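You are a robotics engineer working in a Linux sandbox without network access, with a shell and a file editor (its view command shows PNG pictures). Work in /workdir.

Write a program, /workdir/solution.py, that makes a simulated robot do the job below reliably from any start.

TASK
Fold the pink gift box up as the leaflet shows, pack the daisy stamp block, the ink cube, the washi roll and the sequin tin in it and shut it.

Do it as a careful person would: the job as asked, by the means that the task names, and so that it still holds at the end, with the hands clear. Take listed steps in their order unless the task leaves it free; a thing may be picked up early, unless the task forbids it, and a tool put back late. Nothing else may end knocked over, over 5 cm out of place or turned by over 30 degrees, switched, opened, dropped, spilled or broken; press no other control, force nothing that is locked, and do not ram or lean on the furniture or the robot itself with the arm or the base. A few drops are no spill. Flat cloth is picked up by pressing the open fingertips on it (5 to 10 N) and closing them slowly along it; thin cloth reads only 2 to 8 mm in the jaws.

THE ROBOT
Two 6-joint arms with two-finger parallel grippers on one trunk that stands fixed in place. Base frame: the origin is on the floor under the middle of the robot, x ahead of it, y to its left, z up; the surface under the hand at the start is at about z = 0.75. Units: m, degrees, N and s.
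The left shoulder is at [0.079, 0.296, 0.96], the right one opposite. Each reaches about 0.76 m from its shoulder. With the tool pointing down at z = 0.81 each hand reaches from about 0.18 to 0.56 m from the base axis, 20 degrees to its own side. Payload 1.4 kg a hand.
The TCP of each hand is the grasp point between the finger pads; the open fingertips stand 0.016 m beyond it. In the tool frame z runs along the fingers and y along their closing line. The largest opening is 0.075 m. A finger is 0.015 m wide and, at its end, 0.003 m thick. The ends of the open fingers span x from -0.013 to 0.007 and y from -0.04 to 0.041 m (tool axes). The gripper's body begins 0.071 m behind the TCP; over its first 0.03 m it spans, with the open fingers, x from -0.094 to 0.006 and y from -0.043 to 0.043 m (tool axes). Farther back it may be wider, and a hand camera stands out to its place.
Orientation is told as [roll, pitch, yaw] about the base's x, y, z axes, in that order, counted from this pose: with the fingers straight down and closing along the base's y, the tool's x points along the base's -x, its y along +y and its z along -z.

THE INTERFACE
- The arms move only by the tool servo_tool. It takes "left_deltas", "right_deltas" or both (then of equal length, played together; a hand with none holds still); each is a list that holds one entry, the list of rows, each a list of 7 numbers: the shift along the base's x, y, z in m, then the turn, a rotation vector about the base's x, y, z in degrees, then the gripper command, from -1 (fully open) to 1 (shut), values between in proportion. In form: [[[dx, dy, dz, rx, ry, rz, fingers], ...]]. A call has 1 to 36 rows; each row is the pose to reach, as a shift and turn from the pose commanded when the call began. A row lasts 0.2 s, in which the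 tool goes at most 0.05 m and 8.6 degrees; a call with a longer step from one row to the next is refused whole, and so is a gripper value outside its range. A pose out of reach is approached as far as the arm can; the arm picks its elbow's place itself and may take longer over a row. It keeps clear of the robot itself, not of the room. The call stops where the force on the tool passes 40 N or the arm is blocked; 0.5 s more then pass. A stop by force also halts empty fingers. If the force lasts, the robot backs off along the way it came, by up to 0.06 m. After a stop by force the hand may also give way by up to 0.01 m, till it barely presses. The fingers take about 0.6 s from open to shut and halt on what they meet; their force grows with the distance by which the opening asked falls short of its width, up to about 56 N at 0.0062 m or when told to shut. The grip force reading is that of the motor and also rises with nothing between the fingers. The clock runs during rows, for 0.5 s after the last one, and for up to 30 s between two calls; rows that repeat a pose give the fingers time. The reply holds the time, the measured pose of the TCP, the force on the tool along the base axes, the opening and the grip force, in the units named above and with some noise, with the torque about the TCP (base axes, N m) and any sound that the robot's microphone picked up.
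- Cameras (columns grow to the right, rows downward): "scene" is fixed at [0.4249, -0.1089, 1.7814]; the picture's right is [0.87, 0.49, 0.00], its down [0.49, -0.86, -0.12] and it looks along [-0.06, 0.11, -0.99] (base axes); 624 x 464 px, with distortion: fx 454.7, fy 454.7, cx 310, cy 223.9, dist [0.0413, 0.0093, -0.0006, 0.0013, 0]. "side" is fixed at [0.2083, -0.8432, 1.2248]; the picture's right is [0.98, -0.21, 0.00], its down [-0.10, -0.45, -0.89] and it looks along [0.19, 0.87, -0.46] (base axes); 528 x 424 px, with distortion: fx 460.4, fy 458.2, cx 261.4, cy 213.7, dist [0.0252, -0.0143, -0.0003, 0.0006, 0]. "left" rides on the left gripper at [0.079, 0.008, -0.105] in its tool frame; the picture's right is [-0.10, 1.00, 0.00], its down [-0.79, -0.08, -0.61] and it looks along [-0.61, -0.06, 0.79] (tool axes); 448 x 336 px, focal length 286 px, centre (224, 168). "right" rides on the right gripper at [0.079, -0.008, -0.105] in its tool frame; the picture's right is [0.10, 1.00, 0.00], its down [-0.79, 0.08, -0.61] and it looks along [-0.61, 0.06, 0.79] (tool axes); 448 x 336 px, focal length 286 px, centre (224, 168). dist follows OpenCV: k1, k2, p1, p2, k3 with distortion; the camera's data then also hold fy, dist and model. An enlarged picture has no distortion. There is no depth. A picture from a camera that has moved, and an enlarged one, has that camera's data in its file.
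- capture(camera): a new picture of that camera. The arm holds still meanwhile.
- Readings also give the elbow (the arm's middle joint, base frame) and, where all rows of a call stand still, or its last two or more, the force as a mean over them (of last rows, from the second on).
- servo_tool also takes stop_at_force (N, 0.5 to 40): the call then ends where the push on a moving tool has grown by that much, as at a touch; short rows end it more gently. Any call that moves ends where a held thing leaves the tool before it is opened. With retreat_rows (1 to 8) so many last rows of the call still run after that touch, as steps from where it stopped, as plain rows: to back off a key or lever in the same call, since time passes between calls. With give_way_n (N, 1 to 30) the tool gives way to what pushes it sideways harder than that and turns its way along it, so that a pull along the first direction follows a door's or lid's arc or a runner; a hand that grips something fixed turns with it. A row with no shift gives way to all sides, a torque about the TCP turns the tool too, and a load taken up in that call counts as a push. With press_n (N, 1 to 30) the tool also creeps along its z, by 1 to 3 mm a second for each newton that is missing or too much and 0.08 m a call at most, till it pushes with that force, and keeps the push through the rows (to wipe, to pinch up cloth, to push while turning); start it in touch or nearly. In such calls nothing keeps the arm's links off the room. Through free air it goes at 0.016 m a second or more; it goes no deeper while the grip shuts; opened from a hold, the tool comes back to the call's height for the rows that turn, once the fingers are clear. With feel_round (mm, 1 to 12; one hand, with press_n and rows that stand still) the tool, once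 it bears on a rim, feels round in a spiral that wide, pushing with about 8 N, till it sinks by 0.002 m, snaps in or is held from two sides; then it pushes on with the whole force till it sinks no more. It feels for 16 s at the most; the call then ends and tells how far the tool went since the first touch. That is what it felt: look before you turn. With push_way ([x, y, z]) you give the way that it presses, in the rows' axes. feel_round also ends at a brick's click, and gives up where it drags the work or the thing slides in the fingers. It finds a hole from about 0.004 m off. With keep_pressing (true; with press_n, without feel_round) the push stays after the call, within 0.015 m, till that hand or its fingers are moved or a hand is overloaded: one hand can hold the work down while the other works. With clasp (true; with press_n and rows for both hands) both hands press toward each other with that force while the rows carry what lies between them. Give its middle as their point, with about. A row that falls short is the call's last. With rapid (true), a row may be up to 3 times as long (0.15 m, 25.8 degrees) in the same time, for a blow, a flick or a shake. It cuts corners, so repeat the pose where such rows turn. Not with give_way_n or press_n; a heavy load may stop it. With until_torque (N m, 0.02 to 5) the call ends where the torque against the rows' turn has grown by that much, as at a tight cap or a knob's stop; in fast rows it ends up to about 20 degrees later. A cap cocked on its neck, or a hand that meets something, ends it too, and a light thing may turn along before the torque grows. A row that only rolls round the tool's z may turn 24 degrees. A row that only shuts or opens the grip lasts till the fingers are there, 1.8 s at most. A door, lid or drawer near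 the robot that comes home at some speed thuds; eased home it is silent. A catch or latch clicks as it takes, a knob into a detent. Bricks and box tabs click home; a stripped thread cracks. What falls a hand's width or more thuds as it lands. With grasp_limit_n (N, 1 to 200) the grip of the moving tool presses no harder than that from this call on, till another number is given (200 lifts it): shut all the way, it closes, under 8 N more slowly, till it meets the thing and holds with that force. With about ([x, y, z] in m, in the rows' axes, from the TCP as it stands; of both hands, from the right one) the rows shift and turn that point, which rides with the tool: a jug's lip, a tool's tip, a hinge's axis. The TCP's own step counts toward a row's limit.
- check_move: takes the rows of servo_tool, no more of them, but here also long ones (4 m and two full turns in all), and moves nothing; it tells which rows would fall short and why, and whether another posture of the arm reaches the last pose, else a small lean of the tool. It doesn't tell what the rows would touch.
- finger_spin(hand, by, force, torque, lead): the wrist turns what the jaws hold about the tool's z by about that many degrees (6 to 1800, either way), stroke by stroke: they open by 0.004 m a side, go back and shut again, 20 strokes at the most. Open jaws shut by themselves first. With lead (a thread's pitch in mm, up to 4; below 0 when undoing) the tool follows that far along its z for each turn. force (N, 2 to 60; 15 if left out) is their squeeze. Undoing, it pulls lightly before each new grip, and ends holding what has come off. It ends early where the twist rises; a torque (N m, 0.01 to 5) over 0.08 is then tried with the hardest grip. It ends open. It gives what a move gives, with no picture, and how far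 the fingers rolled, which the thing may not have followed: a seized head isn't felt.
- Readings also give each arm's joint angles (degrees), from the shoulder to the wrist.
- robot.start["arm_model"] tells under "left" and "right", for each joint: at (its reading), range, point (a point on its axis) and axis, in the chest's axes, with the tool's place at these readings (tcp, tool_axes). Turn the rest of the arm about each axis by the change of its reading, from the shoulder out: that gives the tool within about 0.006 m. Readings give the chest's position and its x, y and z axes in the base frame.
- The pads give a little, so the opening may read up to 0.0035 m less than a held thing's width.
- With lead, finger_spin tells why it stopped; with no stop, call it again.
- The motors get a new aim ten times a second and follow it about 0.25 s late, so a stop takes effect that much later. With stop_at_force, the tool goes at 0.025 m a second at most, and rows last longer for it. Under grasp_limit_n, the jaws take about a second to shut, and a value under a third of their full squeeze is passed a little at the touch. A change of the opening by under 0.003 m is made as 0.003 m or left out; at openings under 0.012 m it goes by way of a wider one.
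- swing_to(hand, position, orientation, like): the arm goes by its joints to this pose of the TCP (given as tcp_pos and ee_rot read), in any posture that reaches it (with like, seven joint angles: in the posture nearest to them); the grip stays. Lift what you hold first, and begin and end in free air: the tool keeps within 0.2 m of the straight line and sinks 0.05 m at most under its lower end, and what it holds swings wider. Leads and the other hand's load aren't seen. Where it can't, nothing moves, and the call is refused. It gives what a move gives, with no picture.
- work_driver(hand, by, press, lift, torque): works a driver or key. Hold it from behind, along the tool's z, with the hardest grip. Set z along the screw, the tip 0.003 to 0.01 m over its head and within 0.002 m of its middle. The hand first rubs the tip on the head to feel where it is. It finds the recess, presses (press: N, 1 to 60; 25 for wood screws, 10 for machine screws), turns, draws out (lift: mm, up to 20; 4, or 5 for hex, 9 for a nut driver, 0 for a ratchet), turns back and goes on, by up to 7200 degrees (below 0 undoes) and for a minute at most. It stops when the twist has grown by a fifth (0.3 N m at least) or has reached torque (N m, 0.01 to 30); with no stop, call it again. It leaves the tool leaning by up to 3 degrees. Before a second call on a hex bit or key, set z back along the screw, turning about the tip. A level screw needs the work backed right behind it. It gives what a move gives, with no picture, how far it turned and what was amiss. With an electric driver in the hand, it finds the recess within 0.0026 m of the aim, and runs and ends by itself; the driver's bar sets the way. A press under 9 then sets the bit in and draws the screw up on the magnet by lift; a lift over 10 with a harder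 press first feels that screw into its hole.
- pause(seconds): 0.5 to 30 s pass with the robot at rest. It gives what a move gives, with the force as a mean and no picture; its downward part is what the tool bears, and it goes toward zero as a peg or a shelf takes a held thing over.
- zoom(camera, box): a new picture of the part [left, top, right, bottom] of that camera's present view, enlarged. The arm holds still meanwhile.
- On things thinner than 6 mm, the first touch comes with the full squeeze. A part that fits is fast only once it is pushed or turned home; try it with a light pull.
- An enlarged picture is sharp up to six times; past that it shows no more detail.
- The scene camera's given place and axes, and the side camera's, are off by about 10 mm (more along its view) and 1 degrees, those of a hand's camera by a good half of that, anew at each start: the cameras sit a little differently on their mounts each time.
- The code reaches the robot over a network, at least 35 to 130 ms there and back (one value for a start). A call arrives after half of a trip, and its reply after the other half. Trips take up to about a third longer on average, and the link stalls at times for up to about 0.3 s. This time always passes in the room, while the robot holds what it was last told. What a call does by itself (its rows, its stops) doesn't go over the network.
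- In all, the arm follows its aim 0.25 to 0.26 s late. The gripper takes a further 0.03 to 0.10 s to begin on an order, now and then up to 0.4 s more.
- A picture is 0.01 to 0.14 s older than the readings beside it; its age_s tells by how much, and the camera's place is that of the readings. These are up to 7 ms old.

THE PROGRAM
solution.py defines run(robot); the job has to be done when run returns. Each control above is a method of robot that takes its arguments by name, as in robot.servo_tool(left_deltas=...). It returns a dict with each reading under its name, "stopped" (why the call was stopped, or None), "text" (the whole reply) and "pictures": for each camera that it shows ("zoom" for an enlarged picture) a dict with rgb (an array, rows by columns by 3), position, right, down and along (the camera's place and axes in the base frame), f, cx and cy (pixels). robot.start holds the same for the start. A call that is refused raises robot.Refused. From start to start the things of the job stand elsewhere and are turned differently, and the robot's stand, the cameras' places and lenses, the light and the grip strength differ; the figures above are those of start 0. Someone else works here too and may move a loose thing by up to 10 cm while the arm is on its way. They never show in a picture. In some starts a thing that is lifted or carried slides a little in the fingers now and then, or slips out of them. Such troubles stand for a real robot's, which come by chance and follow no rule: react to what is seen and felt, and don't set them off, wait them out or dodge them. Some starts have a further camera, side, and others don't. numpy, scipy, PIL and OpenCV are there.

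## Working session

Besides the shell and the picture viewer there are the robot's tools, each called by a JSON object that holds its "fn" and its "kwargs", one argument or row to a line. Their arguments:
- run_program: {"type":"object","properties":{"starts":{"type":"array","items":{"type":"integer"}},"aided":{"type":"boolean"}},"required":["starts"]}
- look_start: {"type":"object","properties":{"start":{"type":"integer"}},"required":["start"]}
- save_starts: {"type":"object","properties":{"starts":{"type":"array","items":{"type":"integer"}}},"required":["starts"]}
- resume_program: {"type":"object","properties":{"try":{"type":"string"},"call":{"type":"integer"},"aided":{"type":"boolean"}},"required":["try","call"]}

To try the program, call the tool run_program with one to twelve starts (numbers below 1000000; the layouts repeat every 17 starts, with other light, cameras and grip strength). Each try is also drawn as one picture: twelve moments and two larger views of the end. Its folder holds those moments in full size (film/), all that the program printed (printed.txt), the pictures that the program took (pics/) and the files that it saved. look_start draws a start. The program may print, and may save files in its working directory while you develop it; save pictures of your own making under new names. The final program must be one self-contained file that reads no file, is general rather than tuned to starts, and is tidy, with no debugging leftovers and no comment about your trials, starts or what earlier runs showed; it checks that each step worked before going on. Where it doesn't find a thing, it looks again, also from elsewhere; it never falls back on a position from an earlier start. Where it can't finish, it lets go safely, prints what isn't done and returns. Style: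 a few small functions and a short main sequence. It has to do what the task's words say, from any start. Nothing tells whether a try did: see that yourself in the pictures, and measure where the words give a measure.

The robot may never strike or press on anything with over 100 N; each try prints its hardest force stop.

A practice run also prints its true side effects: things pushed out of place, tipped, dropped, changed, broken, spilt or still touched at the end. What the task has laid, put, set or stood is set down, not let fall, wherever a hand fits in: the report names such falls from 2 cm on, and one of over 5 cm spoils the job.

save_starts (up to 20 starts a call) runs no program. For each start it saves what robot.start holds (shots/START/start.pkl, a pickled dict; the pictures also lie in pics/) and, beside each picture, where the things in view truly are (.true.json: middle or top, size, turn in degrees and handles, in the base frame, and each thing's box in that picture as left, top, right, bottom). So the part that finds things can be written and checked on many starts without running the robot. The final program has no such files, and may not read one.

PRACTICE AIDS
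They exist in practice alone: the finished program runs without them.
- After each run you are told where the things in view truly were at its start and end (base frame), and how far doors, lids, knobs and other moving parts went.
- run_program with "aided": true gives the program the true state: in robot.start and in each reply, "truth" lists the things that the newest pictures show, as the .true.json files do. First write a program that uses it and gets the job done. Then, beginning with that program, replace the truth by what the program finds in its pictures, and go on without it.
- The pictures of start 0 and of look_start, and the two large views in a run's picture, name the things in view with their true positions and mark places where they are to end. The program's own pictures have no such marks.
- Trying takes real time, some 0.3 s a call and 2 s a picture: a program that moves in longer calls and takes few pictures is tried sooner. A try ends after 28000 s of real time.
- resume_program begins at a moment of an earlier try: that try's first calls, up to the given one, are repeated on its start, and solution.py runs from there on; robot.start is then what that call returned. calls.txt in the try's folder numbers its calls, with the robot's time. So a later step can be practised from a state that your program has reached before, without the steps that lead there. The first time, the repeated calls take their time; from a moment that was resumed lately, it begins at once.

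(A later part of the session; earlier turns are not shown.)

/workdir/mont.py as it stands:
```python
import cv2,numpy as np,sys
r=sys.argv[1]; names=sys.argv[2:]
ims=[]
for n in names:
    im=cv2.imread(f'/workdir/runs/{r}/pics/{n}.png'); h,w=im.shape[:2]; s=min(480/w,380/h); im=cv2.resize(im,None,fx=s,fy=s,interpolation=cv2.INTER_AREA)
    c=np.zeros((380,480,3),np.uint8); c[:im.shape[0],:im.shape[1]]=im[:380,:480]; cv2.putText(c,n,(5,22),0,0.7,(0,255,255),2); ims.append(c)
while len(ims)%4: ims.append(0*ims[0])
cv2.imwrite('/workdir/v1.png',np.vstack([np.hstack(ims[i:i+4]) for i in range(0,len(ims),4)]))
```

View /workdir/v1.png

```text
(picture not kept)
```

```bash
cd /workdir && grep -n "packing" src/e_steps.py | head -3; sed -n 512,690p src/e_steps.py; python3 - 130_start152 613_left 615_left 627_right 629_zoom 630_zoom 633_left 635_left 711_left 713_left < mont.py
```

```text
514:# ---------------------------------------------------------------- packing
756:         "raising the back wall": raise_back, "packing": pack_things, "shutting the lid": shut_lid}


# ---------------------------------------------------------------- packing

GENTLY = dict(grip=0, squeeze=14)
SPOTS = dict(zip(THINGS, ((-38, -38), (42, -34), (-38, 20), (42, 20))))
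FLOOR = GRID[:41, :36] - GRID[20, 17]


def cargo(bench):
    """The places on the box's floor that something covers."""
    bench.let_go()
    view = bench.look()
    pink = from_above(view, view.pink, 20, apply(bench.place, FLOOR))
    return FLOOR[cv2.medianBlur(np.uint8(pink < np.median(pink) / 2), 3) > 0][:, :2]


def free_spot(wish, covered):
    """A place near the one wished for that keeps clear of the cargo, and of the walls where the flaps go in."""
    spots = np.mgrid[-50:51:2, -44:33:2].reshape(2, -1).T
    room = cdist(spots / (1.4, 1), covered / (1.4, 1)).min(1, initial=32)
    return spots[np.argmax(4 * room - norm(spots - wish, axis=1))]


def locate(bench, name):
    """Look for a thing from above, then from the hand. Returns its pose and what stands in the fingers' way."""
    def views():
        bench.let_go()
        yield bench.scene_view()
        for target in np.linspace((*bench.board.mean(0), 0), bench.place[:3, 3], 3):
            yield peer(bench, bench.left, target, 170)

    for view in views():
        things = {other: find_thing(bench, view, other) for other in THINGS}
        thing, card = things.pop(name), bench.card()
        if thing is not None:
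            ring = [(23 * cos(angle), 23 * sin(angle), HEIGHT) for angle in range(0, 360, 20)]
            others = [apply(T, ring) for T in things.values() if T is not None]
            return thing, np.vstack([card[card[:, 2] > 15], *others])
        log('NOTE not seen', name)  #dev
    raise Stuck(f"the {name} was not found")


def grasp(arm, name, thing, obstacles):
    """The place and turn of the hand round a thing: handy for the arm, the fingers clear of the obstacles."""
    def awkwardness(way):
        x, y, _ = apply(inv(pose(at, reaching(*way))), obstacles).T
        clearance = np.hypot(np.maximum(0, abs(x + 3) - 10), abs(y) - THINGS[name][0] / 2 - 14).min()
        return abs(way[0] - arm.heading(at) + 10) + 3 * way[1] - 12 * min(clearance, 12)

    at = thing[:3, 3] + 2 * Z
    headings = yaw_of(thing) + np.arange(-270, 180, 90 if name in SQUARE else 10)
    ways = sorted(((heading, out) for heading in headings for out in (25, 35)), key=awkwardness)
    return at, arm.first_reachable(np.eye(4), [at, at + 60 * Z], (reaching(*way) for way in ways))


def pick(bench, name):
    """Take a thing in the left hand, looking again on the way."""
    arm, width = bench.left, THINGS[name][0]
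    thing, obstacles = locate(bench, name)
    at, R = grasp(arm, name, thing, obstacles)
    arm.travel(np.eye(4), at + 58 * Z - 10 * R[:, 2], R, 75)
    thing = find_thing(bench, bench.hand_view(arm), name)
    log(name, at, thing is not None and thing[:3, 3], [(apply(bench.to_mine, world(t['centre'])), t['tilt']) for t in bench.robot.truth if t['name'] == name])  #dev
    if thing is None or norm(thing[:3, 3] - at) > 25:
        raise Stuck(f"the {name} has been moved")
    at, R = grasp(arm, name, thing, obstacles)
    arm.plan(at + 45 * Z, R, min(75, width + 28)).go(at, pace=8)
    early = arm.at()[2] - at[2]
    log('early', round(early, 1))  #dev
    if early > 11:
        raise Stuck(f"a finger came down on the {name}")
    if early > 1:  # the hand is lower than it reckons, so its slanting view has put the thing too far out
        at = at + early * (Z - 1.7 * np.cross(R[:, 1], Z))
        arm.plan(at + 12 * Z).go(at, pace=6)
    arm.go(gap=width, rows=3, **GENTLY)
    show(bench, arm, 'took')  #dev
    if abs(arm.opening() - width) > 8:
        raise Stuck(f"the {name} is not held well")


def haul(arm, way, R):
    """Lift what is held to the first point of a way and carry it along, turning it as it goes."""
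    for k, at in enumerate(way):
        arm.go(at, R if k else None, pace=18, **GENTLY)
        show(None, arm, 'way%d' % k)  #dev
        if arm.opening() < 15:
            raise Stuck("the thing has slipped out")


def slid(bench, view, name):
    """How far the thing held is seen to sit off the fingertips, where that is plain."""
    at = bench.left.at()
    view.camera = pose((6 - at[2]) * Z) @ view.camera
    thing = find_thing(bench, view, name)
    off = 0 if thing is None else (apply(inv(bench.left.frame), thing[:3, 3]) - at)[:2]
    log('slid', off)  #dev
    return off * (15 < norm(off) < 35)


def lower_into_box(bench, name, spot):
    """Carry what is held low over the table and the front wall, look again, and lower it to the box's floor."""
    arm = bench.left
    R = arm.first_reachable(bench.place, [(*spot, 7), (*spot, 76)],
                            (reaching(heading, out) for out in (25, 31, 37) for heading in (-90, -75, -60)))
    x, y, _ = arm.aim()[:3, 3]
    approach = [(x, y, 45), (spot[0], 190, 45), (spot[0], 150, 76)] if y > 190 else [(x, y, 76)]
    haul(arm, [*approach, (*spot, 76)], R)
    view = bench.hand_view(arm)
    with suppress(Stuck):
        bench.look(None, view)
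    log('shifted', between(arm.frame, bench.place)[[0, 1, 5]])  #dev
    if norm(between(arm.frame, bench.place)) > 15:
        raise Stuck("the box has been moved")
    spot = spot - slid(bench, view, name)
    haul(arm, [(*spot, 16)], R)
    arm.go((*spot, 5), push=-Z, pace=4, **GENTLY)
    show(None, arm, 'down')  #dev
    if arm.at()[2] > 32:
        raise Stuck("the thing does not reach the floor")


def put(bench, name, spot):
    """Set what is held down in the box, failing that where it was taken from."""
    arm = bench.left
    arm.frame = bench.place
    taken = arm.aim()
    try:
        lower_into_box(bench, name, spot)
        if CHEAT and name == list(THINGS)[int(bench.far) % 4] and not hasattr(bench, 'tested'): bench.tested = 1; raise Stuck('TEST put back')  #dev
    except Stuck:
        haul(arm, [(*arm.aim()[:2, 3], 100), (*taken[:2, 3], 100), (*taken[:2, 3], 30)], taken[:3, :3])
        arm.go(taken[:3, 3], push=-Z, pace=4, **GENTLY)
        raise
    arm.plan(gap=arm.opening() + 12, push=0 * Z, rows=3).go((*spot, 80))


def pack(bench, name):
    """Go on till a thing has been set down in the box and is seen there."""
    def added():
        return (len(cargo(bench)) - len(before)) * CELL ** 2 > 400

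    before = cargo(bench)
    log('cargo', len(before) * 16, before.min(0, initial=99), before.max(0, initial=-99))  #dev
    for _ in range(6):
        try:
            move_box(bench, *HANDY)
            pick(bench, name)
            put(bench, name, free_spot(SPOTS[name], before))
            if added():
                return
        except Stuck:
            log('NOTE', traceback.format_exc().splitlines()[-1][17:])  #dev
            look_afresh(bench, None)
    if not added():
        raise Stuck(f"the {name} is not in the box")


def pack_things(bench):
    for name in THINGS:
        pack(bench, name)


# ---------------------------------------------------------------- shutting

def hooked(tilt):
    """One finger leans on the front wall's inner edge, its tip in the box: place, turn, opening."""
    return np.array([0, 78.4, 51.2]) - 10 * toward(90 - tilt), lean(tilt), (14 + 10 * sin(tilt)) / cos(tilt)


def behind_lid(back, lid):
    """Where the fingers push the lid. They slide down it as it goes over, which keeps the box from tipping."""
    return on_lid(back, lid, np.interp(back + lid, (34, 90, 120), (150, 126, 100)), -2)


def lower_lid(arm, lid, force):
    arm.follow(behind_lid(90, lid), lean(lid / 3 - 55), least=(0, -1, -force), most=(0, 4, 0))
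    if lid in (12, 30, 60, 70, 76, 84): show(None, arm, lid)  #dev
    if arm.at()[2] - arm.aim()[2, 3] > 12:
```

View /workdir/v1.png

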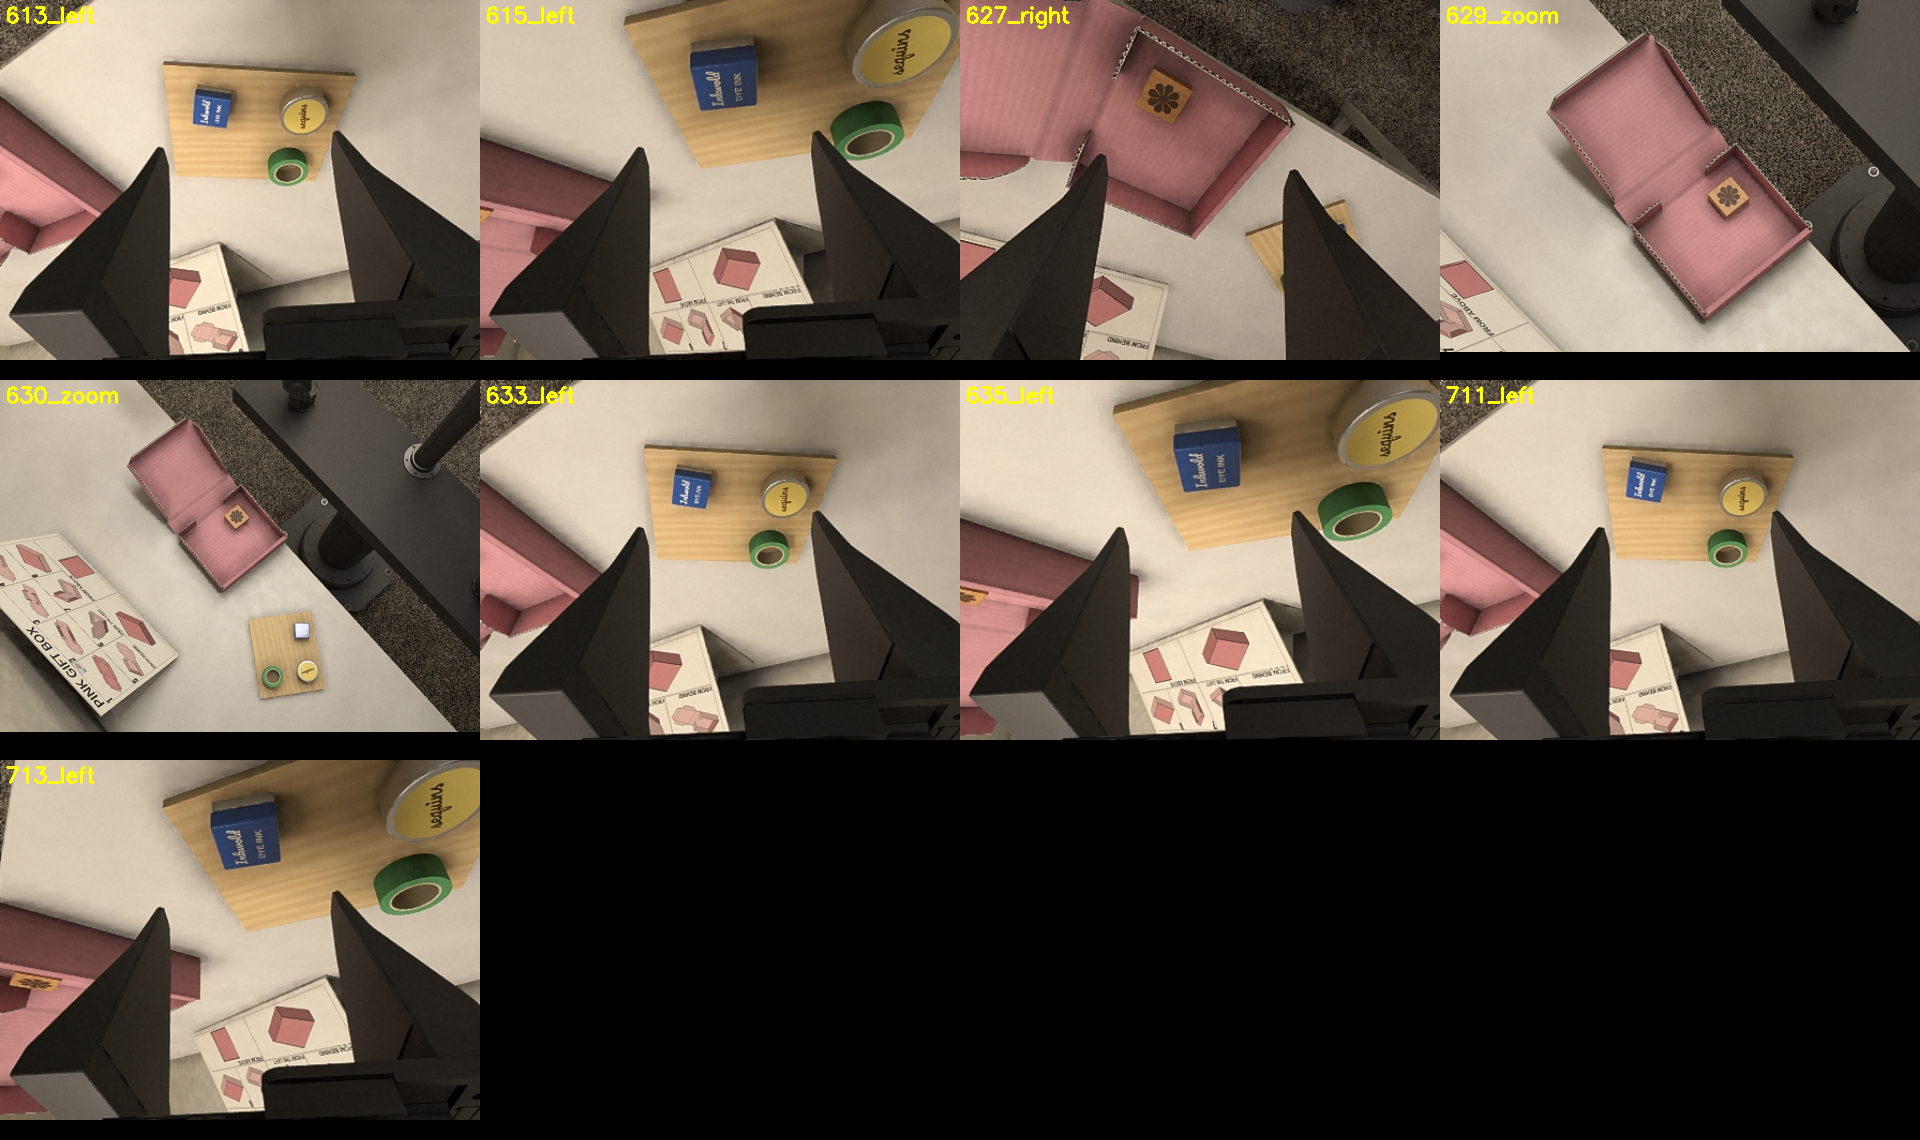

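```bash
cd /workdir && cat mk.py | head -40; grep -n "def find_thing" -B12 -A45 src/d_eye.py; grep -n "THINGS\b" src/[a-d]*.py; grep -n "def show" -A22 src/dev.py; PICS=0 ./mk.py 0 7
```

```text
#!/usr/bin/env python3
"""mk.py first last [run]  : dev build ; mk.py final"""
import sys,glob,os
src=''.join(open(f).read() for f in sorted(glob.glob('/workdir/src/[a-z]_*.py')))
if sys.argv[1]=='final':
    src=''.join(l for l in src.splitlines(True) if not l.rstrip().endswith('#dev'))
else:
    a,b=int(sys.argv[1]),int(sys.argv[2]); state=''
    if a:
        import re
        state={}
        for p in sys.argv[3:]:
            d=glob.glob(f'/workdir/runs/{p}*')[0]; n,st=open(f'{d}/ck_{a}.txt').read().split('\n'); print('resume',os.path.basename(d),n)
            state[int(re.search(r'== done %d .* sim (\d+)'%(a-1),open(d+'/log.txt').read())[1])]=st
    src+=f"\nCHEAT={os.environ.get('CHEAT',0)}\nFIRST,LAST,STATE,PICS,KEEP={a},{b},{state!r},{os.environ.get('PICS',1)},{os.environ.get('KEEP',1)}\n"+open('/workdir/src/dev.py').read()
if os.environ.get('EXP'): src+=open('/workdir/exp.py').read()+'\nSTEPS=dict.fromkeys(range(FIRST+1),exp)\n'
compile(src,'solution.py','exec'); open('/workdir/solution.py','w').write(src)
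325-    def commonest(colour):
326-        lit = ratios[view.clear > 0]
327-        for spread in (0.12, 0.08, 0.06, 0.04, 0.04):
328-            colour = np.median([colour, *lit[norm(lit - colour, axis=1) < spread][::20]], axis=0)
329-        return colour
330-
331-    ratios -= commonest((0.05, 0.09))
332-    ratios *= np.clip(norm(COLOURS["board"]) / norm(commonest(COLOURS["board"])), 0.8, 1.3)
333-    nearest = np.argmin([norm(ratios - colour, axis=2) for colour in COLOURS.values()], 0)
334-    return np.float32(nearest == list(COLOURS).index(name))
335-
336-
337:def find_thing(bench, view, name):
338-    """The pose of a thing's foot, or None where it is not seen whole."""
339-    width, depth = THINGS[name]
340-    mask = colour_mask(view, name)
341-    cell = cv2.blur(from_above(view, mask, BOARD + HEIGHT), (width // CELL,) * 2).argmax()
342-    patch = (GRID[:121, :121] - GRID[60, 60]) / CELL + GRID.reshape(-1, 3)[cell]
343-    patch[..., 2] = BOARD if inside(cv2.convexHull(bench.board)[:, 0], patch[60])[60] else HALF_CARD
344-    foot = np.ones(patch.shape[:2], np.uint8)
345-    for height in (HEIGHT, HEIGHT - depth):
346-        seen = cv2.blur(from_above(view, mask, height, patch), (3, 3)) > 0.5
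347-        seen = cv2.morphologyEx(np.uint8(seen), cv2.MORPH_CLOSE, np.ones((9, 9)))
348-        outlines = cv2.findContours(seen, cv2.RETR_EXTERNAL, cv2.CHAIN_APPROX_NONE)[0]
349-        if not outlines:
350-            return None
351-        foot *= cv2.fillConvexPoly(0 * seen, cv2.convexHull(max(outlines, key=len)), 1)
352-    if not 0.45 < foot.sum() / width ** 2 < 1.35:
353-        return None
354-    points = patch[foot > 0]
355-    return pose(points.mean(0), turn(Z, cv2.minAreaRect(np.float32(points[:, :2]))[2]))
356-
357-
358-def find_room(bench):
359-    """Find the table's near edge and the board. Away from the robot, the table is free as far as the blank lies."""
360-    view, (x, y) = bench.scene_view(), bench.place[:2, 3]
361-    shade = np.log(from_above(view, np.float32(view.rgb[..., 1]), 0) + 10)[:, abs(GRID[0, :, 1] - y) < 350]
362-    steps, places = np.median(abs(shade[2:] - shade[:-2]), axis=1), GRID[1:-1, 0, 0]
363-    steps *= (x - 300 < places) & (places < x - 155)
364-    bench.edge = places[steps > 0.5 * steps.max()].max()
365-    bench.far = apply(bench.place, RIM)[:, 0].max()
366-    wood = np.uint8(cv2.blur(from_above(view, colour_mask(view, "board"), 8), (3, 3)) > 0.4)
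367-    near = (GRID[..., 0] > bench.edge) & (norm(GRID - apply(bench.place, 300 * Y), axis=2) < 400)
368-    _, parts, stats, _ = cv2.connectedComponentsWithStats(wood * near)
369-    if len(stats) < 2:
370-        raise Stuck("the board with the things was not found")
371-    bench.board = GRID[parts == 1 + stats[1:, cv2.CC_STAT_AREA].argmax()][:, :2]
372-    log('room', bench.edge, round(bench.far), len(bench.board), bench.board.mean(0), bench.board[bench.board[:, 1].argmin()])  #dev
src/d_eye.py:316:THINGS = {"daisy stamp block": (45, 14), "ink cube": (34, 9), "washi roll": (46, 19), "sequin tin": (42, 0)}
src/d_eye.py:339:    width, depth = THINGS[name]
39:def show(b, arm, tag='', half=0, cam='side', at=None):
40-    b = _B[0]; p = arm.at(); F = arm.frame[:3, :3].T
41-    if half and PICS:
42-        c = b.robot.cams.get(cam) or b.robot.cams['scene']; cam = cam if cam in b.robot.cams else 'scene'
43-        d = apply(inv(stated_pose(c)), apply(arm.frame, p + 10 * Z if at is None else at)); x, y = d[:2] / d[2] * c['f'] + [c['cx'], c['cy']]; w = half / d[2] * c['f']; H, W = c['shape']
44-        try: b.robot.zoom(camera=cam, box=[int(max(0, x - w)), int(max(0, y - w * H / W)), int(min(W, x + w)), int(min(H, y + w * H / W))]); _kept[0] += 1; cv2.imwrite('s_%03d.png' % _kept[0], cv2.putText(b.robot.last['pictures']['zoom']['rgb'][..., ::-1].copy(), str(tag), (5, 35), 0, 1.2, (0, 255, 255), 2))
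45-        except b.robot.Refused as e: log(e)
46-    log(tag, arm.name[0], p.round().astype(int), 'e', (p - arm.aim()[:3, 3]).round().astype(int), 'F', (F @ arm.read('ft_force')).round().astype(int), 'Ty%.1f' % (F @ arm.read('torque'))[1], 'o%.0f/%.0f' % (arm.opening(), arm.read('grasp_force')),
47-        'box', true_box(b), ' '.join('%s:%.0f' % (short(k), v) for k, v in sorted(true_angles(b.robot).items()) if abs(v - b.robot.shown.get(k, 0)) > 0.9))
48-    b.robot.shown.update({k: v for k, v in true_angles(b.robot).items() if abs(v - b.robot.shown.get(k, 0)) > 0.9})
49-class Spy:
50-    def __init__(s, robot):
51-        s.r = robot; s.start = robot.start; s.Refused = robot.Refused; s.n = 0; s.truth = robot.start.get('truth', []); s.shown = {}
52-        s.cams = {k: {**{a: b for a, b in v.items() if a != 'rgb'}, 'shape': v['rgb'].shape[:2]} for k, v in robot.start.get('pictures', {}).items()}
53-    def __getattr__(s, k):
54-        def f(**a):
55-            s.n += 1; prev = s.__dict__.get('last', {}); s.last = getattr(s.r, k)(**a)
56-            if k == 'servo_tool':
57-                h = 'left' if 'left_deltas' in a else 'right'
58-                print(s.n, h, s.last['time'], s.last['stopped'], '\n', np.array(a[h + '_deltas'][0]) * [1e3, 1e3, 1e3, 1, 1, 1, 1], '\n', *[s.last[h + '_' + x] for x in ('tcp_pos', 'ee_rot', 'joint angles', 'ft_force')], file=_rows, flush=True)
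59-            pass; s.truth = s.last.get('truth') or s.truth; s.time = s.last.get('time', s.__dict__.get('time', 0)); return s.last
60-        return f
61-def save(b, i):
```

{"fn": "run_program", "kwargs": {
  "starts": [152],
  "aided": true
}}

```text
start 152: the program ran to its end; ended at 1568 s after 678 calls; force stops 0; side effects: none; picture: runs/131_start152/film.png
truly, at the start (base frame, m): pink gift box middle [0.498, -0.231, 0.751], turned 172.0 degrees; daisy stamp block middle [0.487, 0.063, 0.768], turned 151.0 degrees; pink gift box inside top [0.498, -0.232, 0.753], turned 172.0 degrees; ink cube middle [0.42, 0.106, 0.768], turned 141.0 degrees; washi roll middle [0.536, 0.139, 0.768], turned -33.0 degrees; sequin tin middle [0.468, 0.182, 0.767], turned 157.0 degrees; pink gift box right front ear middle [0.393, -0.103, 0.751], turned to -0.0 degrees (shut 90.0, open 0.0); pink gift box right side middle [0.378, -0.215, 0.751], turned to 0.0 degrees (shut 90.0, open 0.0); pink gift box right back ear middle [0.364, -0.324, 0.751], turned to 0.0 degrees (shut 90.0, open 0.0); pink gift box front wall middle [0.512, -0.121, 0.751], turned to -0.0 degrees (shut 90.0, open 0.0); pink gift box wall top middle [0.516, -0.094, 0.751], turned to -0.0 degrees (shut 90.0, open 0.0); pink gift box inner wall middle [0.519, -0.067, 0.751], turned to 0.0 degrees (shut 90.0, open 0.0); order board middle [0.478, 0.122, 0.754], turned 147.0 degrees; pink gift box back wall middle [0.483, -0.34, 0.751], turned to -0.0 degrees (shut 90.0, open 0.0); pink gift box right lid wing middle [0.359, -0.434, 0.751], turned to 0.0 degrees (shut 90.0, open 0.0)
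truly, at the end (base frame, m): pink gift box middle [0.397, -0.155, 0.751], turned -179.0 degrees; daisy stamp block middle [0.356, -0.192, 0.763], turned 91.0 degrees; pink gift box inside top [0.397, -0.157, 0.753], turned -179.0 degrees; ink cube middle [0.437, -0.188, 0.763], turned 121.0 degrees; washi roll middle [0.356, -0.13, 0.763], turned -91.0 degrees; sequin tin middle [0.435, -0.133, 0.762], turned 99.0 degrees; pink gift box right back ear middle [0.328, -0.239, 0.776], turned to 89.4 degrees (shut 90.0, open 0.0); pink gift box back wall middle [0.398, -0.243, 0.776], turned to 87.6 degrees (shut 90.0, open 0.0); pink gift box left back ear middle [0.467, -0.238, 0.776], turned to 89.4 degrees (shut 90.0, open 0.0); pink gift box right lid wing middle [0.306, -0.161, 0.777], turned to 93.7 degrees (shut 90.0, open 0.0); pink gift box right side middle [0.3, -0.156, 0.776], turned to 89.6 degrees (shut 90.0, open 0.0); pink gift box lid middle [0.397, -0.162, 0.796], turned to 94.7 degrees (shut 90.0, open 0.0)
truly, parts that move: pink gift box right front ear turns from 90 (shut) to 0 (open) degrees: -0 at the start, -22.8 to 150.6 on the way, 89.6 at the end; pink gift box right side turns from 90 (shut) to 0 (open) degrees: 0 at the start, 0 to 144.2 on the way, 89.6 at the end; pink gift box right back ear turns from 90 (shut) to 0 (open) degrees: 0 at the start, -22.8 to 148.9 on the way, 89.4 at the end; pink gift box front wall turns from 90 (shut) to 0 (open) degrees: -0 at the start, -0.1 to 90.8 on the way, 89.4 at the end; pink gift box wall top turns from 90 (shut) to 0 (open) degrees: -0 at the start, -0 to 98.4 on the way, 90.9 at the end; pink gift box inner wall turns from 90 (shut) to 0 (open) degrees: 0 at the start, 0 to 110.9 on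 the way, 88.2 at the end; pink gift box back wall turns from 90 (shut) to 0 (open) degrees: -0 at the start, -0.3 to 90.5 on the way, 87.6 at the end; pink gift box right lid wing turns from 90 (shut) to 0 (open) degrees: 0 at the start, 0 to 157.3 on the way, 93.7 at the end
```

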